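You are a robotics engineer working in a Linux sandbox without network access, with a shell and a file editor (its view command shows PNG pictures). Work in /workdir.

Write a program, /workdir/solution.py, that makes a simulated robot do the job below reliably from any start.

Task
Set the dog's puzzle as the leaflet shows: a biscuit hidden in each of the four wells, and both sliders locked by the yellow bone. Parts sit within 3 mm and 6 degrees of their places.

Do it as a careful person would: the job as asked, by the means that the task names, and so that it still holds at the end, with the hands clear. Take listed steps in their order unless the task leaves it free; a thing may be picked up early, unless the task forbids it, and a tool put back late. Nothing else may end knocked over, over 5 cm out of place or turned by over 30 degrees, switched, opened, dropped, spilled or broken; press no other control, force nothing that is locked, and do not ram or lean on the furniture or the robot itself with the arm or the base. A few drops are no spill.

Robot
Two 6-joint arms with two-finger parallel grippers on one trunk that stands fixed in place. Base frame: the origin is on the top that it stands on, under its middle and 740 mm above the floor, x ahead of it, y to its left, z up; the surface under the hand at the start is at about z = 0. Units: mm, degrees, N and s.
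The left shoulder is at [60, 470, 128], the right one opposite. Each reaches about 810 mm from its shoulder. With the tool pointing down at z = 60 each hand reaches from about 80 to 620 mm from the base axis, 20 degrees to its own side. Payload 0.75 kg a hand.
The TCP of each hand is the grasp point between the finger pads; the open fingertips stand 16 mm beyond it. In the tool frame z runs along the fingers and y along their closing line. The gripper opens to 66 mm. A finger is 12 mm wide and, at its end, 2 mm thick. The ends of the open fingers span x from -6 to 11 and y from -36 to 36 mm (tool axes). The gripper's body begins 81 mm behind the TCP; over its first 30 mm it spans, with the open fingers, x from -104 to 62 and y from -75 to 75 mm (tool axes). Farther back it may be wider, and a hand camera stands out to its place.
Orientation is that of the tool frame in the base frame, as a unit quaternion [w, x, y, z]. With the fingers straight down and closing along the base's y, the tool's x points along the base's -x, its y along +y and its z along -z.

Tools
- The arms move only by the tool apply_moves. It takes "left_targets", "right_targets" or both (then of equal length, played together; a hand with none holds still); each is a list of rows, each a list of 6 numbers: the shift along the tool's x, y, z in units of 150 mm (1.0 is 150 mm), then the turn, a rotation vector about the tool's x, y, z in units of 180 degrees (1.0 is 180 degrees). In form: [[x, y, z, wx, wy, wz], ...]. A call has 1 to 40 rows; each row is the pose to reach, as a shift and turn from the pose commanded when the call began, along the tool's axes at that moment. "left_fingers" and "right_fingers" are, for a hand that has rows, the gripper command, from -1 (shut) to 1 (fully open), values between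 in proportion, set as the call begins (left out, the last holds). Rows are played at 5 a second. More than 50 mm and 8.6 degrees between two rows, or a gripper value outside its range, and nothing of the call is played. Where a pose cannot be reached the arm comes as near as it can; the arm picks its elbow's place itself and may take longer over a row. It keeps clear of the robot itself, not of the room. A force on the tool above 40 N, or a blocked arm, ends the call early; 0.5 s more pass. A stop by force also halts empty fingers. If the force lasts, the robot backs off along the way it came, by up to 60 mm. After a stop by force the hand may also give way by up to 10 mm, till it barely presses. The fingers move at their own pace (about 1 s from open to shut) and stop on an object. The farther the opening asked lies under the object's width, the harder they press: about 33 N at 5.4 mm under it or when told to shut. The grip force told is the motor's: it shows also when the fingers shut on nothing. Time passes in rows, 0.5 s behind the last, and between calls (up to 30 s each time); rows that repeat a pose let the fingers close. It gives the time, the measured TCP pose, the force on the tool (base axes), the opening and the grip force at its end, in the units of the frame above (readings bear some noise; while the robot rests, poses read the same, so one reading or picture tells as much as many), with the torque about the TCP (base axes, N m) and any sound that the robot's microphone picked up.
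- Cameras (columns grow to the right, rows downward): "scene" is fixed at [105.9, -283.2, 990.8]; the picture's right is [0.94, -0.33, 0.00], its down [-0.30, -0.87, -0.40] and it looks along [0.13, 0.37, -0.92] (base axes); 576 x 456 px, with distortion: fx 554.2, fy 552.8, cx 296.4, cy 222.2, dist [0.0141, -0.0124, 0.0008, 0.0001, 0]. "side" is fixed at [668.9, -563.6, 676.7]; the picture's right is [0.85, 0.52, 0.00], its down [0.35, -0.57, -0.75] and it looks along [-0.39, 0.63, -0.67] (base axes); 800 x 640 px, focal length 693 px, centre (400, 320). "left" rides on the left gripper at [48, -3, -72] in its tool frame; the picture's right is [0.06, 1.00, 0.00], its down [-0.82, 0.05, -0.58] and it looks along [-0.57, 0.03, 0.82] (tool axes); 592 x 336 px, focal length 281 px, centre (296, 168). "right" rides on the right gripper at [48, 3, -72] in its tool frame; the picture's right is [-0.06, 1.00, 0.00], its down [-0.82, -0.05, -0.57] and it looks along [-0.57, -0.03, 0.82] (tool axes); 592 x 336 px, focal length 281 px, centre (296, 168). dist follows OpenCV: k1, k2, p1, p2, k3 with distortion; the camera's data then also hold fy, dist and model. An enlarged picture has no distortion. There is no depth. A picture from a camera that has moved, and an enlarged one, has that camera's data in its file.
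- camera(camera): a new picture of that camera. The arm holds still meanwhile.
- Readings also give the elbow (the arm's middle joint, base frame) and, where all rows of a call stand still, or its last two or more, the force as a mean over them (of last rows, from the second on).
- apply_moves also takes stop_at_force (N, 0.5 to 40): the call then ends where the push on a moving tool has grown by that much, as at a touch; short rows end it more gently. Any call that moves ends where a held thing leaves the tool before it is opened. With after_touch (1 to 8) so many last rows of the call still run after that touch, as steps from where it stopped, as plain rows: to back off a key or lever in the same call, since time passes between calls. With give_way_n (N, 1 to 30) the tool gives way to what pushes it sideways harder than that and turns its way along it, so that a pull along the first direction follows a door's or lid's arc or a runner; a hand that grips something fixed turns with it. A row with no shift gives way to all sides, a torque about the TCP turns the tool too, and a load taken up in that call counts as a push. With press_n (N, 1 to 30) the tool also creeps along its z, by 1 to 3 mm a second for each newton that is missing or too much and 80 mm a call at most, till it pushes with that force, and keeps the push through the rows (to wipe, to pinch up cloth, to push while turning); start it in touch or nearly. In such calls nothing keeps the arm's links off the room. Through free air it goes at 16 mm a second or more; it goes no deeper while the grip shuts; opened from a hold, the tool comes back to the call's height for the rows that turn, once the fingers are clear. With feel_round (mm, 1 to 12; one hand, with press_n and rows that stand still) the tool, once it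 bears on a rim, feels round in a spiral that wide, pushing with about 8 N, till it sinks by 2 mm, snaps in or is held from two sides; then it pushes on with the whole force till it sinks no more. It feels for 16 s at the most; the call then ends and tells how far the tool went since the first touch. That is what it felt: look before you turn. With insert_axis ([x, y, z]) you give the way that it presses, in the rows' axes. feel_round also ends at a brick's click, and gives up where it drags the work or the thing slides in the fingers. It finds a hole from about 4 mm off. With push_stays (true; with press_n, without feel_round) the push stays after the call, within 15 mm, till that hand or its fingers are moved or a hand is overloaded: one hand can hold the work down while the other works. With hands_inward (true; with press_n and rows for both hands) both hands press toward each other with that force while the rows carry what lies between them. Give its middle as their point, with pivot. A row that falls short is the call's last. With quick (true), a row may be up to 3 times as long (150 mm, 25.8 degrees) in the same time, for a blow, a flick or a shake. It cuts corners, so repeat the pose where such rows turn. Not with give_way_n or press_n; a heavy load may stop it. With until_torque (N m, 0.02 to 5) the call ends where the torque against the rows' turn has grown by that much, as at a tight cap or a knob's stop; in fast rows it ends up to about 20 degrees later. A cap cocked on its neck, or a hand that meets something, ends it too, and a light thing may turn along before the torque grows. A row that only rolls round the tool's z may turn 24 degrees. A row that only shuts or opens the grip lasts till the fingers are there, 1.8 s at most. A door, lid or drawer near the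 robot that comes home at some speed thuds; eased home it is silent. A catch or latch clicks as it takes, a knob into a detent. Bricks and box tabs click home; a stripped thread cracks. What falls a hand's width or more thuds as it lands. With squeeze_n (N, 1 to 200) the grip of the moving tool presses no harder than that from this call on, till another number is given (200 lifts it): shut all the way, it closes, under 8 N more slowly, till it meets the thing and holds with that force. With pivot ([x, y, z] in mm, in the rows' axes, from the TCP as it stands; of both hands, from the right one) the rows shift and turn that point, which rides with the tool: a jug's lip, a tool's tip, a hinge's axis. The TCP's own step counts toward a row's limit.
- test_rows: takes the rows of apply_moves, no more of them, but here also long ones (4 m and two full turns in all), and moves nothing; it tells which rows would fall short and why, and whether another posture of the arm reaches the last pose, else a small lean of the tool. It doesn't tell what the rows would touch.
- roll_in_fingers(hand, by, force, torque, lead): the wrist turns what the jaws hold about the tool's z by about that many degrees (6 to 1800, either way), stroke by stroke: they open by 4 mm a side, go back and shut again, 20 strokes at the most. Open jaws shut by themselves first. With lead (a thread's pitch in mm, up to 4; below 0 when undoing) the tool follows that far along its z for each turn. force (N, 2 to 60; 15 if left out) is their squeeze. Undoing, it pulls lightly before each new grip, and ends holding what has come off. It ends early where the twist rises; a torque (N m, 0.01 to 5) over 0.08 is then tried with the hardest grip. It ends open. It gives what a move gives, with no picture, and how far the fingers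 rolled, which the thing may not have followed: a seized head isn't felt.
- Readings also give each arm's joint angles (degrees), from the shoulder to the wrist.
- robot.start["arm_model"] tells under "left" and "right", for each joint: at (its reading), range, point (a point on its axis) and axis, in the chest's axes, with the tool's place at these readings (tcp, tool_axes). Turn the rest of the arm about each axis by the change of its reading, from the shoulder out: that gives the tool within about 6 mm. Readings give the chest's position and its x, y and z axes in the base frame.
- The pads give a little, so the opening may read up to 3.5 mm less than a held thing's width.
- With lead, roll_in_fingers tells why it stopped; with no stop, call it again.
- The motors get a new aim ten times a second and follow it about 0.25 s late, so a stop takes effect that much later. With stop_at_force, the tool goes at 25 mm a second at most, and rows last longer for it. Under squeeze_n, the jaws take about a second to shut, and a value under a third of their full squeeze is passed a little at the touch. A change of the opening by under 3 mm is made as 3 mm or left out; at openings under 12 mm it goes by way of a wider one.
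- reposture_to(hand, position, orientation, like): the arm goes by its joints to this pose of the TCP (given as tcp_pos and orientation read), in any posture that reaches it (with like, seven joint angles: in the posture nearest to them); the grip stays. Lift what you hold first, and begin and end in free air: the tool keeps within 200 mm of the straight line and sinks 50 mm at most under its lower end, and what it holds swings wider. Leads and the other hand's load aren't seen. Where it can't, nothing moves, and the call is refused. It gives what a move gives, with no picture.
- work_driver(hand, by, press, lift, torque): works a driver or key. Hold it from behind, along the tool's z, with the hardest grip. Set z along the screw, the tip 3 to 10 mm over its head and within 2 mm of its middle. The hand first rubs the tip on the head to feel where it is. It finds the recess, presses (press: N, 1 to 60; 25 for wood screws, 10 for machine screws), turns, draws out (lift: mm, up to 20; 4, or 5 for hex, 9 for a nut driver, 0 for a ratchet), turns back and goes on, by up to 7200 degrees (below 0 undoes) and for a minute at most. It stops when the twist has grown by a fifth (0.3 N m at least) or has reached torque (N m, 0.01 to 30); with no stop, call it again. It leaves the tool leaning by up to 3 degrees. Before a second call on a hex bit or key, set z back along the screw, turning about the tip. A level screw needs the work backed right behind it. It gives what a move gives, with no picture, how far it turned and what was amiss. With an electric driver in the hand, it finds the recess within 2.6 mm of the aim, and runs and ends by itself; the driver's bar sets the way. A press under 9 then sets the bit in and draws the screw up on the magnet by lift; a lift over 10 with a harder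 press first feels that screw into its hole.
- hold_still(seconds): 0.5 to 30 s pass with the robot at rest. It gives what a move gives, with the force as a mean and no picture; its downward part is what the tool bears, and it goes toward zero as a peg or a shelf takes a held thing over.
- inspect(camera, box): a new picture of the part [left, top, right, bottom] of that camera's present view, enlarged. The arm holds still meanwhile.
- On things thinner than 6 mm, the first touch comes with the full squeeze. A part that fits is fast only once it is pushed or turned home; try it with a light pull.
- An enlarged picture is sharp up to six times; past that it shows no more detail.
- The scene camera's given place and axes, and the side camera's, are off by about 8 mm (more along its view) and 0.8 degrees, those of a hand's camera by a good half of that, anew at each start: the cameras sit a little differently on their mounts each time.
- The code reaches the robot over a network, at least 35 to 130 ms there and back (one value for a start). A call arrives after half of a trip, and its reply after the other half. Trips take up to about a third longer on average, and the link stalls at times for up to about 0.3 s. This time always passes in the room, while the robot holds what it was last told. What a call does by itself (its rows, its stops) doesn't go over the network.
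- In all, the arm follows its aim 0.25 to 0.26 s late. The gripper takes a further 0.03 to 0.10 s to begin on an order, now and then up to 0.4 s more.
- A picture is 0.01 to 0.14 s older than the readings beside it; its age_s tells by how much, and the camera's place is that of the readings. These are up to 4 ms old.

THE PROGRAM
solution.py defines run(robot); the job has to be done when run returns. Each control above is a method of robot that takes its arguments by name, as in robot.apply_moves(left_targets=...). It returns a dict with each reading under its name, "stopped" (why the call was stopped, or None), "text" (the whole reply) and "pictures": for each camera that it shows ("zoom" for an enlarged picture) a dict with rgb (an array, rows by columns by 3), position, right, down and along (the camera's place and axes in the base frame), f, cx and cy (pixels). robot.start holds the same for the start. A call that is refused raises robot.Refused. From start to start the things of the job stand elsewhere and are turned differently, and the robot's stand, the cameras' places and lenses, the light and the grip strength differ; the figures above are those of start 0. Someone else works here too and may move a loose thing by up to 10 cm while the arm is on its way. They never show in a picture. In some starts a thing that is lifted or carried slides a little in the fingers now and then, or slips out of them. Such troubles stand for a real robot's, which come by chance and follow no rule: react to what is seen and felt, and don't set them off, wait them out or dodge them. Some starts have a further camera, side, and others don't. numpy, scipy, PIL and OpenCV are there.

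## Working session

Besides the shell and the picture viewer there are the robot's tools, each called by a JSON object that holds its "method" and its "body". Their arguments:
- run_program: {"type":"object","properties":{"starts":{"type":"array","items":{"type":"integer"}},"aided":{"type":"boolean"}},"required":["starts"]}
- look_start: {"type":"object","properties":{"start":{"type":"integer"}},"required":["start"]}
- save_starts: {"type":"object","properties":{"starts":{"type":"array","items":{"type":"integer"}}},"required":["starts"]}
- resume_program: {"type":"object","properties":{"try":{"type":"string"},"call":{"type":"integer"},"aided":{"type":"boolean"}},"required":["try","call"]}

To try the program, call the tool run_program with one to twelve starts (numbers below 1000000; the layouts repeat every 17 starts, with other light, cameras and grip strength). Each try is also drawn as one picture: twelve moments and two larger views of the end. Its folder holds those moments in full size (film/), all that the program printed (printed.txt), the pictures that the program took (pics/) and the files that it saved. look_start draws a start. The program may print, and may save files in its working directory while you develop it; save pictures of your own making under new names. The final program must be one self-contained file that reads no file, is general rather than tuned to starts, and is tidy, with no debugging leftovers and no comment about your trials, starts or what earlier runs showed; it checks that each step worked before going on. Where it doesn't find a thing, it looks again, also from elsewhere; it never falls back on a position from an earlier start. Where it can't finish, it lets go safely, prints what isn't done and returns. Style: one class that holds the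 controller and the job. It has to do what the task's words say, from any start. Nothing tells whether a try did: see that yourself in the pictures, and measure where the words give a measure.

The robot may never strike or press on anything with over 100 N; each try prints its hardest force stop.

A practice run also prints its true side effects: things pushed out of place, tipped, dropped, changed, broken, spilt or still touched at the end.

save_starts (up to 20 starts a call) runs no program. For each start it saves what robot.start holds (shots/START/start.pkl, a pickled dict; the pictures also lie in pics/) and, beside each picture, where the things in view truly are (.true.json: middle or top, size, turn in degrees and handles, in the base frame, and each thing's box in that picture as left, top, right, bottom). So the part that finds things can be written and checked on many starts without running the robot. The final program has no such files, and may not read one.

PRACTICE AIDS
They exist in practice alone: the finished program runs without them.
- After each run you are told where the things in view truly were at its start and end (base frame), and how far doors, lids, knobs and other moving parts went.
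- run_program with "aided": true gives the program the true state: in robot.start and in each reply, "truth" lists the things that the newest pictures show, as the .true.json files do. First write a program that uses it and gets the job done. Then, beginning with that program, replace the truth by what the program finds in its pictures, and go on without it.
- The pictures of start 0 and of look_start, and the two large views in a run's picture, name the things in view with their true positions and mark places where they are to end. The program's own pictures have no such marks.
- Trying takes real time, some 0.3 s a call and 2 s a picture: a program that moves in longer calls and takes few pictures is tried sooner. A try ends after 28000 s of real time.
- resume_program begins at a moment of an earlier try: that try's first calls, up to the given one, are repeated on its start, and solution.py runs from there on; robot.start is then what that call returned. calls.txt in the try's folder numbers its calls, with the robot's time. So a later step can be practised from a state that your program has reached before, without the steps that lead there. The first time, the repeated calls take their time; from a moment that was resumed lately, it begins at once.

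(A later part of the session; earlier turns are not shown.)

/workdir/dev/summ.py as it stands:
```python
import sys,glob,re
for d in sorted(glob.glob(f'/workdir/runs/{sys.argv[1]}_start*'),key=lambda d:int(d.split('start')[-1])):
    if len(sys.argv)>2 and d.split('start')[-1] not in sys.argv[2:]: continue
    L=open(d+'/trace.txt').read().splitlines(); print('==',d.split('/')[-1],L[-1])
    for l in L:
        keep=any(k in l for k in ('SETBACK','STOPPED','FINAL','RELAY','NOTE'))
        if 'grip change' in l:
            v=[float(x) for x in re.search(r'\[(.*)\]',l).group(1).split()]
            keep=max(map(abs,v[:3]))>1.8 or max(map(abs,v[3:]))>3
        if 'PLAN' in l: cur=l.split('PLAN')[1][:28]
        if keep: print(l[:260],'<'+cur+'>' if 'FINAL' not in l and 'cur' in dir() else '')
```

{"method": "run_program", "body": {"starts": [39,40,41,42,43,44,45,46,47,48,49,50], "aided": true}}

```text
start 39: the program ran to its end; ended at 569 s after 417 calls; force stops 0; side effects: none; picture: runs/020_start39/film.png
truly, at the start (base frame, mm): dog puzzle board middle [245.0, 10.0, 21.0], turned 137.0 degrees; dog biscuit middle [234.0, 221.0, 8.0], turned -103.0 degrees; dog biscuit middle [253.0, 272.0, 8.0], turned -14.0 degrees; dog biscuit middle [315.0, 250.0, 8.0], turned -86.0 degrees; dog biscuit middle [373.0, 280.0, 8.0], turned 67.0 degrees; blue slider middle [477.0, 101.0, 18.0], turned 114.0 degrees; blue slider middle [299.0, -316.0, 18.0], turned 159.0 degrees; yellow bone block middle [198.0, -230.0, 17.0], turned 177.0 degrees; red round cover middle [479.0, -200.0, 26.0], turned 169.0 degrees; green square cover middle [468.0, 314.0, 20.0], turned -37.0 degrees; leaflet middle [662.0, 50.0, 133.0], turned -82.0 degrees
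truly, at the end (base frame, mm): dog puzzle board middle [243.0, 11.0, 21.0], turned 136.0 degrees; dog biscuit middle [250.0, -57.0, 17.0], turned -119.0 degrees; dog biscuit middle [231.0, 78.0, 17.0], turned -44.0 degrees; dog biscuit middle [175.0, 13.0, 17.0], turned 15.0 degrees; dog biscuit middle [311.0, 1.0, 17.0], turned 136.0 degrees; blue slider middle [230.0, 78.0, 47.0], turned 136.0 degrees; blue slider middle [311.0, 2.0, 47.0], turned 136.0 degrees; yellow bone block middle [271.0, 39.0, 46.0], turned 136.0 degrees; red round cover middle [249.0, -59.0, 55.0], turned -145.0 degrees; green square cover middle [174.0, 15.0, 49.0], turned 46.0 degrees
The puzzle is set.
 417  569.4 END cpu 18

start 40: the program ran to its end; ended at 557 s after 393 calls; force stops 0; side effects: none; picture: runs/020_start40/film.png
truly, at the start (base frame, mm): dog puzzle board middle [235.0, -42.0, 21.0], turned 28.0 degrees; dog biscuit middle [186.0, 129.0, 8.0], turned -64.0 degrees; dog biscuit middle [148.0, 283.0, 8.0], turned -57.0 degrees; dog biscuit middle [322.0, 209.0, 8.0], turned 60.0 degrees; dog biscuit middle [291.0, 309.0, 8.0], turned 67.0 degrees; blue slider middle [438.0, 224.0, 18.0], turned 110.0 degrees; blue slider middle [304.0, -372.0, 18.0], turned 136.0 degrees; yellow bone block middle [493.0, -245.0, 17.0], turned 25.0 degrees; red round cover middle [210.0, -317.0, 26.0], turned -109.0 degrees; green square cover middle [359.0, 300.0, 20.0], turned -30.0 degrees; leaflet middle [640.0, 60.0, 133.0], turned -96.0 degrees
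truly, at the end (base frame, mm): dog puzzle board middle [233.0, -44.0, 21.0], turned 28.0 degrees; dog biscuit middle [203.0, -105.0, 17.0], turned -83.0 degrees; dog biscuit middle [258.0, 22.0, 17.0], turned -177.0 degrees; dog biscuit middle [302.0, -51.0, 17.0], turned 43.0 degrees; dog biscuit middle [167.0, -28.0, 17.0], turned -97.0 degrees; blue slider middle [302.0, -52.0, 47.0], turned 28.0 degrees; blue slider middle [203.0, -105.0, 47.0], turned -152.0 degrees; yellow bone block middle [252.0, -78.0, 46.0], turned -152.0 degrees; red round cover middle [166.0, -28.0, 55.0], turned 160.0 degrees; green square cover middle [257.0, 22.0, 49.0], turned -62.0 degrees
Setback: the slider needs another grip
The puzzle is set.
 393  556.7 END cpu 19

start 41: the program ran to its end; ended at 560 s after 403 calls; force stops 0; side effects: none; picture: runs/020_start41/film.png
truly, at the start (base frame, mm): dog puzzle board middle [308.0, -64.0, 21.0], turned -180.0 degrees; dog biscuit middle [265.0, 106.0, 8.0], turned -91.0 degrees; dog biscuit middle [206.0, 140.0, 8.0], turned 158.0 degrees; dog biscuit middle [258.0, 166.0, 8.0], turned -132.0 degrees; dog biscuit middle [198.0, 251.0, 8.0], turned 165.0 degrees; blue slider middle [418.0, 126.0, 18.0], turned -173.0 degrees; blue slider middle [283.0, -294.0, 18.0], turned -17.0 degrees; yellow bone block middle [160.0, -241.0, 17.0], turned 74.0 degrees; red round cover middle [380.0, -206.0, 26.0], turned 110.0 degrees; green square cover middle [304.0, 319.0, 20.0], turned 172.0 degrees; leaflet middle [586.0, -111.0, 133.0], turned -97.0 degrees
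truly, at the end (base frame, mm): dog puzzle board middle [307.0, -61.0, 21.0], turned -180.0 degrees; dog biscuit middle [360.0, -108.0, 17.0], turned -121.0 degrees; dog biscuit middle [251.0, -21.0, 17.0], turned 156.0 degrees; dog biscuit middle [257.0, -108.0, 17.0], turned -75.0 degrees; dog biscuit middle [362.0, -21.0, 17.0], turned 149.0 degrees; blue slider middle [251.0, -22.0, 47.0], turned -180.0 degrees; blue slider middle [363.0, -21.0, 47.0], turned 0.0 degrees; yellow bone block middle [307.0, -22.0, 46.0], turned -179.0 degrees; red round cover middle [359.0, -108.0, 55.0], turned 125.0 degrees; green square cover middle [255.0, -107.0, 49.0], turned -180.0 degrees
Setback: the bone needs another grip
The puzzle is set.
 403  559.9 END cpu 19

start 42: the program ran to its end; ended at 515 s after 369 calls; force stops 0; side effects: none; picture: runs/020_start42/film.png
truly, at the start (base frame, mm): dog puzzle board middle [219.0, 12.0, 21.0], turned -11.0 degrees; dog biscuit middle [234.0, 201.0, 8.0], turned 77.0 degrees; dog biscuit middle [251.0, 265.0, 8.0], turned -53.0 degrees; dog biscuit middle [325.0, 179.0, 8.0], turned 2.0 degrees; dog biscuit middle [332.0, 294.0, 8.0], turned 102.0 degrees; blue slider middle [462.0, 129.0, 18.0], turned -60.0 degrees; blue slider middle [325.0, -422.0, 18.0], turned -52.0 degrees; yellow bone block middle [292.0, -294.0, 17.0], turned 104.0 degrees; red round cover middle [209.0, -146.0, 26.0], turned 95.0 degrees; green square cover middle [494.0, 214.0, 20.0], turned -106.0 degrees; leaflet middle [632.0, -152.0, 133.0], turned -104.0 degrees
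truly, at the end (base frame, mm): dog puzzle board middle [215.0, 11.0, 21.0], turned -11.0 degrees; dog biscuit middle [276.0, 44.0, 17.0], turned -42.0 degrees; dog biscuit middle [175.0, 66.0, 17.0], turned -112.0 degrees; blue slider middle [262.0, -40.0, 47.0], turned -11.0 degrees; blue slider middle [152.0, -17.0, 47.0], turned 169.0 degrees; yellow bone block middle [206.0, -29.0, 46.0], turned 169.0 degrees; red round cover middle [172.0, 66.0, 55.0], turned 169.0 degrees; green square cover middle [274.0, 45.0, 49.0], turned -101.0 degrees
Setback: the round cover is no longer where it was
The puzzle is set.
 369  514.5 END cpu 21

start 43: the program ran to its end; ended at 429 s after 316 calls; force stops 0; side effects: puzzle slider0 is still touched; picture: runs/020_start43/film.png
truly, at the start (base frame, mm): dog puzzle board middle [368.0, -108.0, 21.0], turned -82.0 degrees; dog biscuit middle [175.0, -35.0, 8.0], turned 164.0 degrees; dog biscuit middle [244.0, 60.0, 8.0], turned 101.0 degrees; dog biscuit middle [443.0, 80.0, 8.0], turned -125.0 degrees; dog biscuit middle [336.0, 221.0, 8.0], turned -55.0 degrees; blue slider middle [377.0, 89.0, 18.0], turned 0.0 degrees; blue slider middle [347.0, -320.0, 18.0], turned 90.0 degrees; yellow bone block middle [458.0, -429.0, 17.0], turned -22.0 degrees; red round cover middle [160.0, -248.0, 26.0], turned -90.0 degrees; green square cover middle [357.0, 294.0, 20.0], turned -133.0 degrees; leaflet middle [640.0, -10.0, 133.0], turned -76.0 degrees
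truly, at the end (base frame, mm): dog puzzle board middle [368.0, -108.0, 21.0], turned -82.0 degrees; dog biscuit middle [337.0, -168.0, 17.0], turned 70.0 degrees; dog biscuit middle [321.0, -59.0, 17.0], turned 32.0 degrees; dog biscuit middle [407.0, -50.0, 17.0], turned -149.0 degrees; dog biscuit middle [422.0, -154.0, 17.0], turned 47.0 degrees; blue slider middle [335.0, -116.0, 102.0], turned 97.0 degrees; blue slider middle [321.0, -58.0, 47.0], turned 98.0 degrees; yellow bone block middle [458.0, -429.0, 17.0], turned -22.0 degrees; red round cover middle [160.0, -248.0, 26.0], turned -90.0 degrees; green square cover middle [408.0, 232.0, 20.0], turned -133.0 degrees; leaflet middle [640.0, -10.0, 133.0], turned -76.0 degrees
Setback: the slider does not go in
Setback: the right hand cannot put the slider there as it holds it
Setback: the right hand cannot put the slider there as it holds it
Setback: the right hand cannot put the slider there as it holds it
Setback: the right hand cannot put the slider there as it holds it
Setback: the right hand cannot put the slider there as it holds it
Setback: the right hand cannot put the slider there as it holds it
Setback: the right hand cannot put the slider there as it holds it
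Setback: the right hand cannot put the slider there as it holds it
Setback: the right hand cannot put the slider there as it holds it
Setback: the right hand cannot put the slider there as it holds it
Setback: the right hand cannot put the slider there as it holds it
Setback: the right hand cannot put the slider there as it holds it
Not done: second slider, bone, round cover, square cover.
 316  429.0 END cpu 16

start 44: the program ran to its end; ended at 540 s after 363 calls; force stops 0; side effects: none; picture: runs/020_start44/film.png
truly, at the start (base frame, mm): dog puzzle board middle [217.0, -48.0, 21.0], turned -92.0 degrees; dog biscuit middle [-5.0, 223.0, 8.0], turned 141.0 degrees; dog biscuit middle [141.0, 304.0, 8.0], turned 40.0 degrees; dog biscuit middle [72.0, 88.0, 8.0], turned 164.0 degrees; dog biscuit middle [234.0, 221.0, 8.0], turned 138.0 degrees; blue slider middle [233.0, 134.0, 18.0], turned 179.0 degrees; blue slider middle [108.0, -309.0, 18.0], turned -42.0 degrees; yellow bone block middle [16.0, -172.0, 17.0], turned 152.0 degrees; red round cover middle [284.0, -230.0, 26.0], turned 115.0 degrees; green square cover middle [219.0, 340.0, 20.0], turned 50.0 degrees; leaflet middle [511.0, -137.0, 133.0], turned -86.0 degrees
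truly, at the end (base frame, mm): dog puzzle board middle [217.0, -48.0, 21.0], turned -92.0 degrees; dog biscuit middle [260.0, -100.0, 17.0], turned -159.0 degrees; dog biscuit middle [178.0, 10.0, 17.0], turned -123.0 degrees; dog biscuit middle [175.0, -102.0, 17.0], turned -165.0 degrees; dog biscuit middle [265.0, 2.0, 17.0], turned 129.0 degrees; blue slider middle [175.0, -103.0, 47.0], turned -92.0 degrees; blue slider middle [180.0, 10.0, 47.0], turned 88.0 degrees; yellow bone block middle [176.0, -47.0, 46.0], turned -92.0 degrees; red round cover middle [265.0, 2.0, 55.0], turned 128.0 degrees; green square cover middle [260.0, -101.0, 49.0], turned 88.0 degrees
The puzzle is set.
 363  539.6 END cpu 18

start 45: the program ran to its end; ended at 330 s after 222 calls; force stops 0; side effects: none; picture: runs/020_start45/film.png
truly, at the start (base frame, mm): dog puzzle board middle [285.0, 14.0, 21.0], turned -120.0 degrees; dog biscuit middle [85.0, 170.0, 8.0], turned 136.0 degrees; dog biscuit middle [193.0, 369.0, 8.0], turned -57.0 degrees; dog biscuit middle [194.0, 233.0, 8.0], turned -75.0 degrees; dog biscuit middle [116.0, 240.0, 8.0], turned -156.0 degrees; blue slider middle [340.0, 221.0, 18.0], turned -79.0 degrees; blue slider middle [387.0, -339.0, 18.0], turned 51.0 degrees; yellow bone block middle [253.0, -234.0, 17.0], turned 140.0 degrees; red round cover middle [392.0, -176.0, 26.0], turned 95.0 degrees; green square cover middle [361.0, 305.0, 20.0], turned 160.0 degrees; leaflet middle [562.0, 11.0, 133.0], turned -87.0 degrees
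truly, at the end (base frame, mm): dog puzzle board middle [285.0, 14.0, 21.0], turned -120.0 degrees; dog biscuit middle [350.0, 38.0, 17.0], turned 151.0 degrees; dog biscuit middle [193.0, 369.0, 8.0], turned -57.0 degrees; dog biscuit middle [224.0, -14.0, 17.0], turned -75.0 degrees; dog biscuit middle [277.0, 83.0, 17.0], turned -153.0 degrees; blue slider middle [340.0, 221.0, 18.0], turned -79.0 degrees; blue slider middle [387.0, -339.0, 18.0], turned 51.0 degrees; yellow bone block middle [253.0, -234.0, 17.0], turned 140.0 degrees; red round cover middle [392.0, -176.0, 26.0], turned 95.0 degrees; green square cover middle [361.0, 305.0, 20.0], turned 160.0 degrees
Setback: the biscuit is no longer where it was
Setback: the fingers missed the biscuit
Setback: the biscuit is no longer where it was
Setback: the biscuit is not where it was
Setback: the biscuit is not where it was
Setback: a move was refused: row 7 steps farther than a row can; nothing moved
Setback: a move was refused: row 7 steps farther than a row can; nothing moved
Setback: a move was refused: row 7 steps farther than a row can; nothing moved
Setback: a move was refused: row 7 steps farther than a row can; nothing moved
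Setback: a move was refused: row 7 steps farther than a row can; nothing moved
Setback: a move was refused: row 7 steps farther than a row can; nothing moved
Setback: a move was refused: row 7 steps farther than a row can; nothing moved
Setback: a move was refused: row 7 steps farther than a row can; nothing moved
Setback: a move was refused: row 7 steps farther than a row can; nothing moved
Not done: biscuit under the square cover, first slider, second slider, bone, round cover, square cover.
 222  330.0 END cpu 26

start 46: the program ran to its end; ended at 523 s after 393 calls; force stops 0; side effects: none; picture: runs/020_start46/film.png
truly, at the start (base frame, mm): dog puzzle board middle [295.0, 9.0, 21.0], turned -174.0 degrees; dog biscuit middle [180.0, 155.0, 8.0], turned -140.0 degrees; dog biscuit middle [254.0, 338.0, 8.0], turned -41.0 degrees; dog biscuit middle [251.0, 205.0, 8.0], turned -80.0 degrees; dog biscuit middle [289.0, 280.0, 8.0], turned 64.0 degrees; blue slider middle [505.0, 149.0, 18.0], turned -60.0 degrees; blue slider middle [253.0, -388.0, 18.0], turned -45.0 degrees; yellow bone block middle [286.0, -164.0, 17.0], turned 7.0 degrees; red round cover middle [485.0, -65.0, 26.0], turned 178.0 degrees; green square cover middle [416.0, 348.0, 20.0], turned -142.0 degrees; leaflet middle [673.0, -35.0, 133.0], turned -88.0 degrees
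truly, at the end (base frame, mm): dog puzzle board middle [289.0, 8.0, 21.0], turned -172.0 degrees; dog biscuit middle [346.0, -29.0, 17.0], turned -119.0 degrees; dog biscuit middle [339.0, 57.0, 17.0], turned -87.0 degrees; dog biscuit middle [230.0, 41.0, 17.0], turned -157.0 degrees; dog biscuit middle [244.0, -44.0, 17.0], turned 60.0 degrees; blue slider middle [339.0, 55.0, 47.0], turned 8.0 degrees; blue slider middle [228.0, 41.0, 47.0], turned 8.0 degrees; yellow bone block middle [283.0, 47.0, 46.0], turned -173.0 degrees; red round cover middle [346.0, -30.0, 55.0], turned -175.0 degrees; green square cover middle [243.0, -44.0, 49.0], turned -172.0 degrees
Setback: the bone needs another grip
The puzzle is set.
 393  522.5 END cpu 18

start 47: the program ran to its end; ended at 606 s after 431 calls; force stops 0; side effects: none; picture: runs/020_start47/film.png
truly, at the start (base frame, mm): dog puzzle board middle [331.0, -130.0, 21.0], turned -94.0 degrees; dog biscuit middle [212.0, 79.0, 8.0], turned -113.0 degrees; dog biscuit middle [144.0, 50.0, 8.0], turned 153.0 degrees; dog biscuit middle [166.0, -25.0, 8.0], turned 37.0 degrees; dog biscuit middle [250.0, 286.0, 8.0], turned -1.0 degrees; blue slider middle [498.0, 14.0, 18.0], turned 82.0 degrees; blue slider middle [367.0, -310.0, 18.0], turned -156.0 degrees; yellow bone block middle [250.0, -350.0, 17.0], turned 14.0 degrees; red round cover middle [501.0, -265.0, 26.0], turned -178.0 degrees; green square cover middle [365.0, 98.0, 20.0], turned 153.0 degrees; leaflet middle [658.0, -145.0, 133.0], turned -88.0 degrees
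truly, at the end (base frame, mm): dog puzzle board middle [330.0, -130.0, 21.0], turned -94.0 degrees; dog biscuit middle [381.0, -81.0, 17.0], turned -140.0 degrees; dog biscuit middle [294.0, -72.0, 17.0], turned 86.0 degrees; dog biscuit middle [285.0, -182.0, 17.0], turned 49.0 degrees; dog biscuit middle [371.0, -183.0, 17.0], turned 69.0 degrees; blue slider middle [286.0, -183.0, 47.0], turned 86.0 degrees; blue slider middle [295.0, -71.0, 47.0], turned 86.0 degrees; yellow bone block middle [290.0, -128.0, 46.0], turned 86.0 degrees; red round cover middle [380.0, -82.0, 55.0], turned -153.0 degrees; green square cover middle [372.0, -186.0, 49.0], turned 176.0 degrees
The puzzle is set.
 431  606.1 END cpu 19

start 48: the program ran to its end; ended at 589 s after 386 calls; force stops 0; side effects: none; picture: runs/020_start48/film.png
truly, at the start (base frame, mm): dog puzzle board middle [198.0, -43.0, 21.0], turned -68.0 degrees; dog biscuit middle [391.0, -233.0, 8.0], turned 11.0 degrees; dog biscuit middle [299.0, -287.0, 8.0], turned -135.0 degrees; dog biscuit middle [233.0, -246.0, 8.0], turned -146.0 degrees; dog biscuit middle [181.0, -260.0, 8.0], turned 92.0 degrees; blue slider middle [16.0, -127.0, 18.0], turned -115.0 degrees; blue slider middle [145.0, 278.0, 18.0], turned 90.0 degrees; yellow bone block middle [276.0, 218.0, 17.0], turned 164.0 degrees; red round cover middle [21.0, 234.0, 26.0], turned -73.0 degrees; green square cover middle [111.0, -249.0, 20.0], turned -113.0 degrees
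truly, at the end (base frame, mm): dog puzzle board middle [197.0, -46.0, 21.0], turned -69.0 degrees; dog biscuit middle [221.0, 18.0, 17.0], turned 29.0 degrees; dog biscuit middle [181.0, -112.0, 17.0], turned 125.0 degrees; dog biscuit middle [140.0, -10.0, 17.0], turned 79.0 degrees; dog biscuit middle [259.0, -78.0, 17.0], turned 122.0 degrees; blue slider middle [141.0, -7.0, 47.0], turned -69.0 degrees; blue slider middle [180.0, -112.0, 47.0], turned 111.0 degrees; yellow bone block middle [160.0, -58.0, 46.0], turned 111.0 degrees; red round cover middle [221.0, 20.0, 55.0], turned -173.0 degrees; green square cover middle [258.0, -79.0, 49.0], turned -69.0 degrees
The puzzle is set.
 386  589.2 END cpu 20

start 49: the program ran to its end; ended at 599 s after 417 calls; force stops 0; side effects: none; picture: runs/020_start49/film.png
truly, at the start (base frame, mm): dog puzzle board middle [246.0, 54.0, 21.0], turned -36.0 degrees; dog biscuit middle [222.0, -210.0, 8.0], turned -140.0 degrees; dog biscuit middle [162.0, -281.0, 8.0], turned 70.0 degrees; dog biscuit middle [191.0, -144.0, 8.0], turned 51.0 degrees; dog biscuit middle [58.0, -171.0, 8.0], turned 90.0 degrees; blue slider middle [-30.0, -194.0, 18.0], turned 163.0 degrees; blue slider middle [46.0, 226.0, 18.0], turned 39.0 degrees; yellow bone block middle [261.0, 304.0, 17.0], turned -119.0 degrees; red round cover middle [151.0, 267.0, 26.0], turned 142.0 degrees; green square cover middle [358.0, -135.0, 20.0], turned -100.0 degrees
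truly, at the end (base frame, mm): dog puzzle board middle [245.0, 53.0, 21.0], turned -36.0 degrees; dog biscuit middle [230.0, 121.0, 17.0], turned -130.0 degrees; dog biscuit middle [178.0, 53.0, 17.0], turned 84.0 degrees; dog biscuit middle [268.0, -13.0, 17.0], turned 48.0 degrees; dog biscuit middle [314.0, 58.0, 17.0], turned 68.0 degrees; blue slider middle [268.0, -12.0, 47.0], turned 144.0 degrees; blue slider middle [177.0, 54.0, 47.0], turned -36.0 degrees; yellow bone block middle [221.0, 22.0, 46.0], turned 144.0 degrees; red round cover middle [230.0, 121.0, 55.0], turned -101.0 degrees; green square cover middle [315.0, 59.0, 49.0], turned -126.0 degrees
Setback: the biscuit is no longer where it was
The puzzle is set.
 417  599.2 END cpu 22

start 50: the program ran to its end; ended at 642 s after 429 calls; force stops 0; side effects: none; picture: runs/020_start50/film.png
truly, at the start (base frame, mm): dog puzzle board middle [388.0, 234.0, 21.0], turned -40.0 degrees; dog biscuit middle [320.0, 28.0, 8.0], turned 47.0 degrees; dog biscuit middle [383.0, -62.0, 8.0], turned 52.0 degrees; dog biscuit middle [165.0, -92.0, 8.0], turned 159.0 degrees; dog biscuit middle [7.0, -116.0, 8.0], turned 15.0 degrees; blue slider middle [79.0, -105.0, 18.0], turned -135.0 degrees; blue slider middle [128.0, 210.0, 18.0], turned -107.0 degrees; yellow bone block middle [11.0, 284.0, 17.0], turned 123.0 degrees; red round cover middle [232.0, 28.0, 26.0], turned 85.0 degrees; green square cover middle [1.0, -221.0, 20.0], turned 117.0 degrees
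truly, at the end (base frame, mm): dog puzzle board middle [387.0, 234.0, 21.0], turned -40.0 degrees; dog biscuit middle [404.0, 168.0, 17.0], turned -7.0 degrees; dog biscuit middle [376.0, 303.0, 17.0], turned 81.0 degrees; dog biscuit middle [320.0, 239.0, 17.0], turned 95.0 degrees; dog biscuit middle [456.0, 236.0, 17.0], turned -84.0 degrees; blue slider middle [405.0, 168.0, 47.0], turned -40.0 degrees; blue slider middle [319.0, 239.0, 47.0], turned 140.0 degrees; yellow bone block middle [362.0, 205.0, 46.0], turned 140.0 degrees; red round cover middle [376.0, 303.0, 55.0], turned -104.0 degrees; green square cover middle [456.0, 236.0, 49.0], turned -40.0 degrees
Setback: neither hand can bring a biscuit to its place
The puzzle is set.
 429  641.8 END cpu 26
```

```bash
cd /workdir/dev && python3 summ.py 020 | cut -c1-230 | awk '!seen[substr($0,13)]++' | head -150
```

```text
== 020_start39  417  569.4 END cpu 18
 119  173.7 NOTE centre from [2.2 0.9] < biscuit left [378 279] -> [>
 137  199.3 NOTE centred to [-0.9 0.5] < biscuit left [378 279] -> [>
 385  521.4     grip change [3.2 -1.4 -1.1 -3.9 -2.1 1.2] 19.2 < square cover left [475 306]>
 417  569.4 FINAL sl[0.3 -0.8 0.5] tilt 0 yaw 0 | sl[0.4 0.8 0.5] tilt 0 yaw 0 | bo[-0.7 0.4 -0.0] tilt 0 yaw 0 | ro[-0.9 0.2 -0.0] tilt 0 yaw -0 | sq[0.4 -0.9 -0.0] tilt 0 yaw 0 
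== 020_start40  393  556.7 END cpu 19
 147  210.1 NOTE centre from [2.2 0.2] < biscuit left [188 129] -> [>
 167  241.2 NOTE centred to [0.6 0.1] < biscuit left [188 129] -> [>
 167  241.2 NOTE centre from [-2.1 0.1] < biscuit left [188 129] -> [>
 185  267.1 NOTE centred to [1.3 0.3] < biscuit left [188 129] -> [>
 237  338.5 SETBACK in pick : the slider needs another grip  < slider left [439 226] -> [5>
 393  556.7 FINAL sl[0.4 0.2 0.5] tilt 0 yaw 0 | sl[1.7 0.5 0.5] tilt 0 yaw 0 | bo[0.8 1.1 0.0] tilt 0 yaw 0 | ro[0.4 -0.4 0.0] tilt 0 yaw 0 | sq[0.2 1.0 0.0] tilt 0 yaw 0 
== 020_start41  403  559.9 END cpu 19
  82  122.7 NOTE centre from [3.1 -0.3] < biscuit left [202 249] -> [>
 101  146.1 NOTE centred to [-2.1 0.1] < biscuit left [202 249] -> [>
 101  146.1 NOTE centre from [-2.1 0.1] < biscuit left [202 249] -> [>
 119  168.0 NOTE centred to [0.8 -0.3] < biscuit left [202 249] -> [>
 179  248.5 NOTE centre from [-0.0 4.3] < biscuit left [263 166] -> [>
 198  277.6 NOTE centred to [-0.9 0.1] < biscuit left [263 166] -> [>
 293  408.0 SETBACK in pick : the bone needs another grip  < bone right [159 -240] -> [0>
 403  559.9 FINAL sl[-0.5 0.0 0.5] tilt 0 yaw 0 | sl[0.5 1.0 0.5] tilt 0 yaw 0 | bo[0.0 1.0 0.0] tilt 0 yaw 1 | ro[0.0 1.0 0.0] tilt 0 yaw 0 | sq[0.0 -0.0 0.0] tilt 0 yaw 0 
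== 020_start42  369  514.5 END cpu 21
 295  411.6 SETBACK in pick : the round cover is no longer where it was  < round cover right [211 -142>
 369  514.5 FINAL sl[-1.0 0.5 0.5] tilt 0 yaw 0 | sl[0.4 -1.1 0.5] tilt 0 yaw 0 | bo[-1.2 -1.0 0.0] tilt 0 yaw 0 | ro[-0.7 -0.2 0.0] tilt 0 yaw 0 | sq[-0.6 -1.4 0.0] tilt 0 yaw 0 
== 020_start43  316  429.0 END cpu 16
  87  131.4 NOTE centre from [2.5 2.3] < biscuit right [245 58] -> [>
 107  157.9 NOTE centred to [-1.2 0.4] < biscuit right [245 58] -> [>
 139  197.8 PLAN biscuit left [339 218] -> [130 0] RELAY yaw 315 lean 0 cost 9.6 < biscuit left [339 218] -> [>
 186  265.9 NOTE centre from [1.8 -1.1] < biscuit right [129 1] -> [5>
 199  285.5 NOTE centred to [0.7 -0.0] < biscuit right [129 1] -> [5>
 269  379.8     grip change [-3.7 -4.8 1.8 -9.2 6.4 -0.0] 17.6 < slider right [376 87] -> [5>
 279  393.1     grip change [-3.3 -4.9 1.4 -10.1 6.6 -0.5] 17.5 < slider right [376 87] -> [5>
 289  406.6     grip change [-3.0 -4.1 1.1 -9.9 6.9 -0.5] 17.4 < slider right [376 87] -> [5>
 290  408.2 SETBACK in bring : the slider does not go in  < slider right [376 87] -> [5>
 293  411.2 SETBACK in set_down : the right hand cannot put the slider there as it holds it  < slider right [376 87] -> [5>
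 316  429.0 FINAL sl[-0.6 0.4 0.5] tilt 0 yaw 0 | sl[-52.2 6.2 55.5] tilt 13 yaw -1 | bo[330.4 84.4 -29.0] tilt 0 yaw 60 | ro[161.7 -271.5 -29.0] tilt 0 yaw 0 | sq[-383.1 40.9 -29.0] tilt 0 yaw 39 
== 020_start44  363  539.6 END cpu 18
 122  182.2 NOTE centre from [1.5 -1.8] < biscuit right [86 89] -> [5>
 137  203.9 NOTE centred to [-0.0 -0.1] < biscuit right [86 89] -> [5>
 363  539.6 FINAL sl[-1.2 1.0 0.5] tilt 0 yaw 0 | sl[0.9 -0.1 0.5] tilt 0 yaw 0 | bo[0.4 -1.0 0.0] tilt 0 yaw 0 | ro[0.4 0.2 0.0] tilt 0 yaw -0 | sq[-0.5 -1.2 0.0] tilt 0 yaw 0 
== 020_start45  222  330.0 END cpu 26
   8   11.6 NOTE mount share 0.84 < square cover left [232 342]>
  83  128.8     grip change [0.2 -0.2 -1.4 -2.4 -3.2 -0.0] 25.8 < biscuit left [192 237] -> [>
 106  154.2 SETBACK in pick : the biscuit is no longer where it was  < biscuit left [80 173] -> [->
 163  246.9 SETBACK in pick : the fingers missed the biscuit  < biscuit left [188 373] -> [>
 180  296.4 SETBACK in pick : the biscuit is no longer where it was  < biscuit left [192 373] -> [>
 187  304.2 SETBACK in pick : the biscuit is not where it was  < biscuit left [188 373] -> [>
 200  316.8 SETBACK in travel : a move was refused: row 7 steps farther than a row can; nothing moved  < biscuit left [188 373] -> [>
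 222  330.0 FINAL sl[-151.3 -15.9 -28.5] tilt 0 yaw 41 | sl[-262.3 -15.9 -28.5] tilt 0 yaw 41 | bo[230.8 136.3 -29.0] tilt 0 yaw 80 | ro[163.0 141.7 -29.0] tilt 0 yaw 0 | sq[-342.0 -125.7 -29.0] tilt 0 yaw 10 
== 020_start46  393  522.5 END cpu 18
   8   10.7 NOTE mount share 0.84 < biscuit left [188 373] -> [>
  89  128.4 NOTE centre from [1.7 1.7] < biscuit left [261 339] -> [>
 108  153.7 NOTE centred to [-1.4 -0.0] < biscuit left [261 339] -> [>
 167  223.4 NOTE centre from [0.1 2.1] < biscuit left [185 153] -> [>
 184  244.9 NOTE centred to [0.3 1.3] < biscuit left [185 153] -> [>
 281  378.7 SETBACK in pick : the bone needs another grip  < bone right [287 -158] -> [0>
 393  522.5 FINAL sl[-0.6 0.4 0.5] tilt 0 yaw 0 | sl[0.3 -1.2 0.5] tilt 0 yaw 0 | bo[0.5 0.5 0.0] tilt 0 yaw -1 | ro[0.8 -0.4 0.0] tilt 0 yaw -0 | sq[0.8 -0.9 0.0] tilt 0 yaw 0 
== 020_start47  431  606.1 END cpu 19
  72  116.6     grip change [0.2 0.2 -2.4 2.6 -1.1 -0.0] 25.0 < biscuit right [148 54] -> [>
 113  163.7 PLAN biscuit left [256 292] -> [130 0] RELAY yaw 330 lean 0 cost 9.6 < biscuit left [256 292] -> [>
 176  259.9 NOTE centre from [-1.8 -2.1] < biscuit right [128 0] -> [5>
 191  286.0 NOTE centred to [0.9 2.3] < biscuit right [128 0] -> [5>
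 191  286.0 NOTE centre from [0.9 2.3] < biscuit right [128 0] -> [5>
 210  309.4 NOTE centred to [-1.3 -1.5] < biscuit right [128 0] -> [5>
 399  567.1     grip change [5.6 0.1 1.6 -0.2 -9.5 -1.1] 17.9 < square cover right [368 93]>
 431  606.1 FINAL sl[-0.9 1.0 0.5] tilt 0 yaw 0 | sl[0.4 -0.2 0.5] tilt 0 yaw 0 | bo[0.8 -0.0 0.0] tilt 0 yaw 0 | ro[0.6 0.5 0.0] tilt 0 yaw 0 | sq[0.9 -0.2 0.0] tilt 0 yaw 0 
== 020_start48  386  589.2 END cpu 20
 250  371.2     grip change [3.1 0.9 2.7 1.3 -1.0 -1.0] 17.7 < slider left [155 276] -> [5>
 386  589.2 FINAL sl[-1.0 1.7 0.5] tilt 0 yaw 0 | sl[0.0 0.5 0.5] tilt 0 yaw 0 | bo[-2.1 1.2 0.0] tilt 0 yaw 0 | ro[-1.0 0.1 0.0] tilt 0 yaw 0 | sq[0.7 -0.9 0.0] tilt 0 yaw 0 
== 020_start49  417  599.2 END cpu 22
  54   92.3     grip change [0.1 0.2 0.7 5.3 -0.8 0.0] 25.3 < biscuit right [186 -143] ->>
  69  108.6 SETBACK in pick : the biscuit is no longer where it was  < biscuit right [220 -208] ->>
 169  243.6     grip change [-0.7 -0.7 0.9 3.9 -4.2 -0.0] 25.0 < biscuit right [219 -289] ->>
 199  280.1 NOTE centre from [0.9 2.9] < biscuit right [219 -289] ->>
 217  312.9 NOTE centred to [0.5 -1.8] < biscuit right [219 -289] ->>
 417  599.2 FINAL sl[-0.1 0.8 0.5] tilt 0 yaw 0 | sl[1.3 0.9 0.5] tilt 0 yaw 0 | bo[-1.2 0.8 0.0] tilt 0 yaw 0 | ro[-0.1 0.2 0.0] tilt 0 yaw -0 | sq[1.1 -0.0 0.0] tilt 0 yaw 0 
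== 020_start50  429  641.8 END cpu 26
 132  184.8 SETBACK in plan : neither hand can bring a biscuit to its place  < biscuit left [393 -68] -> [>
 136  189.2 PLAN biscuit right [8 -117] -> [150 0] RELAY yaw 135 lean 0 cost 10.9 < biscuit right [8 -117] -> [>
 366  535.3 PLAN square cover right [4 -229] -> [170 0] RELAY yaw 180 lean 0 cost 8.2 < square cover right [4 -229]>
 429  641.8 FINAL sl[0.2 0.1 0.5] tilt 0 yaw 0 | sl[0.7 1.0 0.5] tilt 0 yaw 0 | bo[-0.5 1.7 0.0] tilt 0 yaw 0 | ro[-0.8 -0.2 0.0] tilt 0 yaw 0 | sq[-0.4 -0.1 0.0] tilt 0 yaw 0 
```

```bash
cd /workdir/dev && awk '$1>=228 && $1<=296' ../runs/020_start43/trace.txt | cut -c1-200
```

```text
 228  322.1       boardfit share 0.96 n 535 [0.1 0.1 0.1 0.1 0.1 0.0]
 228  322.1     board True [-0.6 -0.4 -0.3 -0.1 -0.0 0.1]
 228  322.1   INSPECT slider share 0.96 n 151 hug 1.00 afloat 0 [1.5 0.3 -0.8 -0.2 -0.1 0.3] true [2.4 -0.7 0.5] tilt 0 yaw 0
 230  325.9       travel 36 miss [1.0 0.4 0.9] low 124 stretch 0.76
 231  325.9       boardfit share 0.98 n 596 [0.1 0.1 0.1 0.1 0.1 0.0]
 231  325.9     board True [0.1 -0.2 -0.2 -0.0 -0.0 -0.1]
 233  329.4       travel 14 miss [-1.7 -0.3 2.2] low 77 stretch 0.75
 234  330.6     settle True 1 calls miss [-0.6 0.5 -0.6] [0.3 -0.1 0.1]
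 235  332.4       glide 7 miss [-0.7 0.3 -2.3] stretch 0.73
 235  332.4     settle True 0 calls miss [-0.7 0.3 -2.3] [0.1 0.0 0.2]
 236  334.6       glide 6 miss [-2.0 0.5 -2.5] stretch 0.77
 237  334.6       boardfit share 0.93 n 256 [0.0 0.1 0.1 0.1 0.1 0.0]
 237  334.6     board True [0.5 0.6 -0.6 -0.0 0.1 -0.0]
 238  337.3       glide 6 miss [0.0 -1.0 -0.1] stretch 0.81
 239  337.3       boardfit share 0.94 n 208 [0.1 0.1 0.1 0.1 0.1 0.0]
 239  337.3     board True [0.2 -0.1 -0.5 -0.0 0.0 -0.0]
 239  337.3     settle True 0 calls miss [0.2 -1.0 -0.2] [0.1 0.1 0.0]
 240  338.9       glide 7 miss [0.9 1.1 -1.2] stretch 0.81
 241  340.1       glide 18 miss [1.0 0.9 1.9] stretch 0.82
 243  343.3       travel 20 miss [1.7 -0.2 0.6] low 121 stretch 0.85
 244  343.3       boardfit share 0.98 n 559 [0.1 0.1 0.1 0.1 0.1 0.0]
 244  343.3     board True [-0.6 -0.4 -0.3 -0.0 0.1 0.1]
 244  343.3   INSPECT slider share 0.96 n 64 hug 0.97 afloat 8 [-0.8 -0.2 -0.3 -0.0 -0.0 -0.1] true [-0.6 0.4 0.5] tilt 0 yaw 0
 244  343.3 PLAN slider right [376 87] -> [56 -40]  yaw 60 lean 30 cost 8.0
 246  347.9       travel 36 miss [-1.6 -1.8 -0.9] low 71 stretch 0.82
 248  350.5       travel 16 miss [-1.4 -2.4 -4.4] low 43 stretch 0.91
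 249  350.5       fit slider share 0.99 n 103 match 0.99 seen 0.82 [-0.2 -0.8 -1.4 0.0 0.2 -0.1]
 250  351.6     settle True 0 calls miss [0.3 -1.3 -4.5] [-0.6 -0.3 0.5]
 251  353.4       glide 7 miss [-0.5 -0.4 -1.8] stretch 0.90
 252  353.4       fit slider share 0.98 n 155 match 0.99 seen 0.98 [-0.1 -0.1 -0.9 -0.2 0.0 -0.1]
 255  357.1     settle True 3 calls miss [0.0 -0.2 -1.3] [-0.4 0.1 0.0]
 258  359.2       fit slider share 0.88 n 88 match 0.99 seen 0.91 [2.0 -1.3 0.4 -0.2 -0.5 -1.0]
 258  359.2   picked span 17.9 grip err [0.8 -0.8 2.8 0.2 -1.0 -1.1]
 259  361.3       glide 18 miss [0.3 -0.4 -4.0] stretch 0.93
 260  368.0       travel 28 miss [1.6 0.2 -2.1] low 75 stretch 0.88
 261  368.0       fit slider share 0.96 n 118 match 0.98 seen 0.91 [-0.2 0.4 -0.2 0.0 -0.6 -0.1]
 261  368.0     grip change [-0.2 0.4 -0.2 0.0 -0.6 -0.1] 17.6
 261  368.0       boardfit share 0.99 n 261 [0.1 0.1 0.1 0.1 0.1 0.1]
 261  368.0     board True [-0.4 0.2 0.3 -0.0 0.2 -0.1]
 262  370.5       travel 14 miss [1.2 -0.2 3.9] low 59 stretch 0.80
 263  371.9       glide 10 miss [-0.2 -0.5 0.5] stretch 0.80
 263  371.9     settle True 1 calls miss [-0.2 -0.5 0.5] [-0.1 0.1 0.3]
 264  371.9       fit slider share 0.94 n 99 match 0.99 seen 0.90 [0.1 -0.4 0.3 0.3 -0.1 -0.1]
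 264  371.9     grip change [0.1 -0.4 0.3 0.3 -0.1 -0.1] 17.6
 264  371.9       boardfit share 0.98 n 165 [0.1 0.1 0.1 0.1 0.1 0.1]
 264  371.9     board True [0.0 0.3 0.0 0.1 0.1 -0.0]
 265  373.8     stage at [1.9 3.7 6.5] rot [7.2 -0.7 0.4] way [-0.0 -1.0 -0.0] lead [0.1 0.3 0.7 0.5 -1.6 0.5]
 266  375.2     stage at [3.4 2.6 7.2] rot [8.6 -0.3 0.6] way [-0.0 -1.0 -0.0] lead [-0.2 -1.7 0.6 -0.3 -0.7 0.1]
 267  376.6     stage at [2.7 2.5 6.6] rot [8.4 -0.3 0.8] way [-0.0 -1.0 -0.0] lead [-0.2 0.7 -0.1 -0.2 -0.8 -0.1]
 268  379.8     stage at [1.7 1.4 6.1] rot [1.2 -0.4 -0.2] way [-0.0 -1.0 -0.0] lead [0.3 1.2 -0.4 0.3 -0.8 0.4]
 269  379.8       fit slider share 0.51 n 44 match 0.93 seen 0.89 [0.5 -0.1 -0.4 -0.3 -0.3 0.6]
 269  379.8       fit slider share 0.84 n 77 match 0.98 seen 0.90 [-3.7 -4.8 1.8 -9.2 6.4 -0.0]
 269  379.8     grip change [-3.7 -4.8 1.8 -9.2 6.4 -0.0] 17.6
 269  379.8       boardfit share 0.98 n 144 [0.1 0.1 0.1 0.1 0.1 0.1]
 269  379.8     board True [-0.0 0.2 0.2 0.1 0.1 0.0]
 269  379.8     seen at [5.2 7.2 7.4] rot [10.3 -6.8 -0.3] way [-0.0 -1.0 -0.0] lead [0.2 0.9 -0.0 0.4 -1.0 0.3]
 270  381.4       glide 18 miss [0.2 -0.6 -0.4] stretch 0.83
 271  382.6       glide 18 miss [0.6 0.2 1.6] stretch 0.83
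 272  384.2       travel 14 miss [0.2 -1.0 -1.7] low 53 stretch 0.82
 273  385.4     settle True 1 calls miss [-0.9 -0.8 -0.8] [0.3 -0.7 0.1]
 274  385.4       fit slider share 0.94 n 103 match 0.99 seen 0.92 [0.1 0.0 -0.0 -0.5 -0.0 -0.6]
 274  385.4     grip change [0.1 0.0 -0.0 -0.5 -0.0 -0.6] 17.6
 274  385.4       boardfit share 0.97 n 143 [0.2 0.2 0.2 0.1 0.1 0.1]
 274  385.4     board True [-0.2 0.0 0.6 0.1 0.1 0.0]
 275  387.3     stage at [3.1 5.7 8.3] rot [7.8 -0.8 0.0] way [-0.0 -1.0 -0.0] lead [0.3 0.8 -0.7 0.4 -0.6 0.8]
 276  388.7     stage at [3.1 3.0 7.6] rot [8.8 -0.7 0.4] way [-0.0 -1.0 -0.0] lead [-0.1 -1.6 0.5 -0.2 -0.6 0.4]
 277  390.1     stage at [3.6 2.7 6.4] rot [8.5 -0.6 0.3] way [-0.0 -1.0 -0.0] lead [0.0 0.9 0.3 0.1 -0.6 0.4]
 278  393.1     stage at [2.8 1.7 6.1] rot [1.3 -0.4 0.2] way [-0.0 -1.0 -0.0] lead [0.1 1.3 -0.6 0.6 -0.8 0.3]
 279  393.1       fit slider share 0.43 n 38 match 0.94 seen 0.88 [-0.8 -0.1 -0.6 0.1 0.1 -0.3]
 279  393.1       fit slider share 0.85 n 83 match 0.95 seen 0.93 [-3.3 -4.9 1.4 -10.1 6.6 -0.5]
 279  393.1     grip change [-3.3 -4.9 1.4 -10.1 6.6 -0.5] 17.5
 279  393.1       boardfit share 0.97 n 124 [0.1 0.1 0.1 0.1 0.1 0.1]
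 279  393.1     board True [-0.1 0.4 0.6 0.0 0.2 0.1]
 279  393.1     seen at [5.7 7.4 7.4] rot [11.4 -7.1 -0.6] way [-0.0 -1.0 -0.0] lead [0.1 1.0 -0.1 0.5 -1.0 0.5]
 280  394.7       glide 18 miss [1.7 -1.0 -1.3] stretch 0.84
 281  395.9       glide 18 miss [-0.0 -0.3 -0.3] stretch 0.85
 282  397.5       travel 14 miss [-0.4 -1.0 0.8] low 56 stretch 0.84
 283  398.7       glide 10 miss [0.2 0.2 0.2] stretch 0.84
 283  398.7     settle True 1 calls miss [0.2 0.3 0.2] [0.2 0.1 0.0]
 284  398.7       fit slider share 0.97 n 96 match 0.97 seen 0.92 [0.2 0.3 -0.0 0.3 -0.1 -0.5]
 284  398.7     grip change [0.2 0.3 -0.0 0.3 -0.1 -0.5] 17.5
 284  398.7       boardfit share 0.98 n 99 [0.2 0.3 0.2 0.1 0.1 0.2]
 284  398.7     board True [-0.2 0.1 0.7 0.1 0.1 0.0]
 285  400.7     stage at [3.0 2.4 6.4] rot [7.3 -1.2 0.4] way [-0.0 -1.0 -0.0] lead [0.1 1.0 -0.3 0.8 -0.9 0.9]
 286  402.2     stage at [4.2 1.4 6.8] rot [8.7 -0.8 0.7] way [-0.0 -1.0 -0.0] lead [-0.2 -1.5 0.3 0.0 -0.6 0.3]
 287  403.7     stage at [4.3 1.3 6.3] rot [8.6 -0.6 0.6] way [-0.0 -1.0 -0.0] lead [-0.3 1.5 0.1 0.3 -0.3 -0.0]
 288  406.6     stage at [2.5 -0.2 5.6] rot [0.9 -0.7 0.4] way [-0.0 -1.0 -0.0] lead [0.2 1.5 -0.5 0.8 -0.9 0.6]
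 289  406.6       fit slider share 0.19 n 12 match 0.87 seen 0.78 [-0.6 0.1 -0.1 -0.1 0.1 0.4]
 289  406.6       fit slider share 0.69 n 73 match 0.94 seen 0.84 [-3.0 -4.1 1.1 -9.9 6.9 -0.5]
 289  406.6     grip change [-3.0 -4.1 1.1 -9.9 6.9 -0.5] 17.4
 289  406.6       boardfit share 0.90 n 86 [0.1 0.2 0.1 0.1 0.1 0.1]
 289  406.6     board True [0.4 0.1 0.6 -0.0 0.3 -0.1]
 289  406.6     seen at [5.0 4.8 6.5] rot [10.8 -7.7 -0.0] way [-0.0 -1.0 -0.0] lead [0.1 1.2 -0.1 0.9 -1.1 0.7]
 290  408.2       glide 18 miss [-0.0 -0.1 -1.2] stretch 0.86
 290  408.2 SETBACK in bring : the slider does not go in 
 293  411.2       glide 18 miss [-0.4 0.2 -0.3] stretch 0.86
 293  411.2 SETBACK in set_down : the right hand cannot put the slider there as it holds it 
 295  412.8 SETBACK in set_down : the right hand cannot put the slider there as it holds it 
```

```bash
cd /workdir/dev && awk '$1>=146 && $1<=202' ../runs/020_start45/trace.txt | cut -c1-220
```

```text
 146  210.3       glide 10 miss [-1.5 -1.7 6.8] stretch 0.37
 147  211.1       glide 10 miss [-1.5 -1.5 6.7] stretch 0.37
 148  211.9       glide 10 miss [-1.6 -1.4 6.6] stretch 0.37
 152  215.5     settle False 8 calls miss [-1.6 -0.8 6.0] [0.9 0.3 -0.3]
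 153  216.3       glide 7 miss [-1.6 -0.7 27.9] stretch 0.36
 154  216.3       fit biscuit share 1.00 n 126 match 0.98 seen 1.00 [-0.1 0.1 0.1 0.1 -0.0 0.0]
 155  217.8       glide 10 miss [-2.3 5.9 35.4] stretch 0.36
 156  219.2       glide 10 miss [-0.5 12.7 52.0] stretch 0.36
 157  221.2       glide 10 miss [1.4 19.8 72.1] stretch 0.36
 158  224.7       glide 10 miss [-4.6 23.0 79.8] stretch 0.36
 159  228.9       glide 10 miss [-7.5 28.8 81.8] stretch 0.36
 160  233.4       glide 10 miss [-10.8 35.0 82.2] stretch 0.36
 161  238.2       glide 10 miss [-13.6 40.0 81.9] stretch 0.36
 162  243.3       glide 10 miss [-19.3 45.3 82.4] stretch 0.36
 162  243.3     settle False 8 calls miss [-19.3 45.3 82.4] [16.7 4.1 6.7]
 163  246.9 SETBACK in pick : the fingers missed the biscuit 
 164  248.0 PLAN biscuit left [192 373] -> [52 46]  yaw 315 lean -20 cost 7.5
 166  255.8       travel 36 miss [43.6 -30.4 58.0] low 142 stretch 0.48
 168  259.7       travel 16 miss [-28.3 30.4 64.7] low 91 stretch 0.42
 169  259.7       fit biscuit share 1.00 n 61 match 0.96 seen 0.99 [1.0 -0.1 -0.4 -0.0 -0.0 -0.0]
 171  265.1       glide 10 miss [-32.7 32.7 64.8] stretch 0.43
 172  269.3       glide 10 miss [-39.7 34.4 60.3] stretch 0.43
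 173  273.6       glide 10 miss [-45.8 38.7 60.7] stretch 0.43
 174  277.8       glide 10 miss [-51.9 41.3 60.1] stretch 0.43
 175  281.9       glide 10 miss [-57.8 45.6 61.7] stretch 0.43
 176  286.1       glide 10 miss [-59.3 46.3 60.2] stretch 0.43
 177  290.6       glide 10 miss [-54.1 48.2 63.0] stretch 0.43
 178  295.0       glide 10 miss [-60.7 49.0 60.4] stretch 0.43
 178  295.0     settle False 8 calls miss [-60.7 49.0 60.4] [16.7 11.4 10.4]
 179  296.4       glide 7 miss [-100.0 71.2 145.0] stretch 0.41
 180  296.4       fit biscuit share 0.00 n 0 match 0.00 seen 0.00 [0.0 0.0 0.0 0.0 0.0 0.0]
 180  296.4 SETBACK in pick : the biscuit is no longer where it was 
 182  299.0       travel 36 miss [-148.9 -74.6 -49.1] low 198 stretch 0.64
 184  299.0 SURVEY board [276.8 17.0 -119.9] leaflet [461.0 9.0 -89.0 1.3] ['sl[380 -336]', 'sl[334 224]', 'bo[246 -231]', 'ro[386 -174]', 'sq[357 309]', 'bi[188 373]']
 184  299.0 PLAN biscuit left [188 373] -> [52 46]  yaw 330 lean -20 cost 7.3
 186  304.2       travel 36 miss [-87.6 50.3 115.6] low 199 stretch 0.48
 187  304.2 SETBACK in pick : the biscuit is not where it was 
 189  306.1       travel 36 miss [-150.2 -78.8 -48.7] low 198 stretch 0.64
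 191  306.1 SURVEY board [276.8 17.0 -119.9] leaflet [461.0 9.0 -89.0 1.3] ['sl[380 -336]', 'sl[334 224]', 'bo[246 -231]', 'ro[387 -174]', 'sq[357 308]', 'bi[188 373]']
 191  306.1 PLAN biscuit left [188 373] -> [52 46]  yaw 345 lean -10 cost 7.4
 193  310.9       travel 36 miss [-90.4 37.5 76.2] low 199 stretch 0.47
 194  310.9 SETBACK in pick : the biscuit is not where it was 
 196  312.8       travel 36 miss [-158.8 -88.6 -48.6] low 198 stretch 0.64
 198  312.8 SURVEY board [276.8 17.0 -119.9] leaflet [461.0 9.0 -89.0 1.3] ['sl[380 -337]', 'sl[334 224]', 'bo[247 -231]', 'ro[387 -174]', 'sq[357 309]', 'bi[188 373]']
 198  312.8 PLAN biscuit left [188 373] -> [52 46]  yaw 315 lean -20 cost 8.0
 200  316.8 SETBACK in travel : a move was refused: row 7 steps farther than a row can; nothing moved 
 201  317.8 PLAN biscuit left [188 373] -> [52 46]  yaw 300 lean -10 cost 8.6
```

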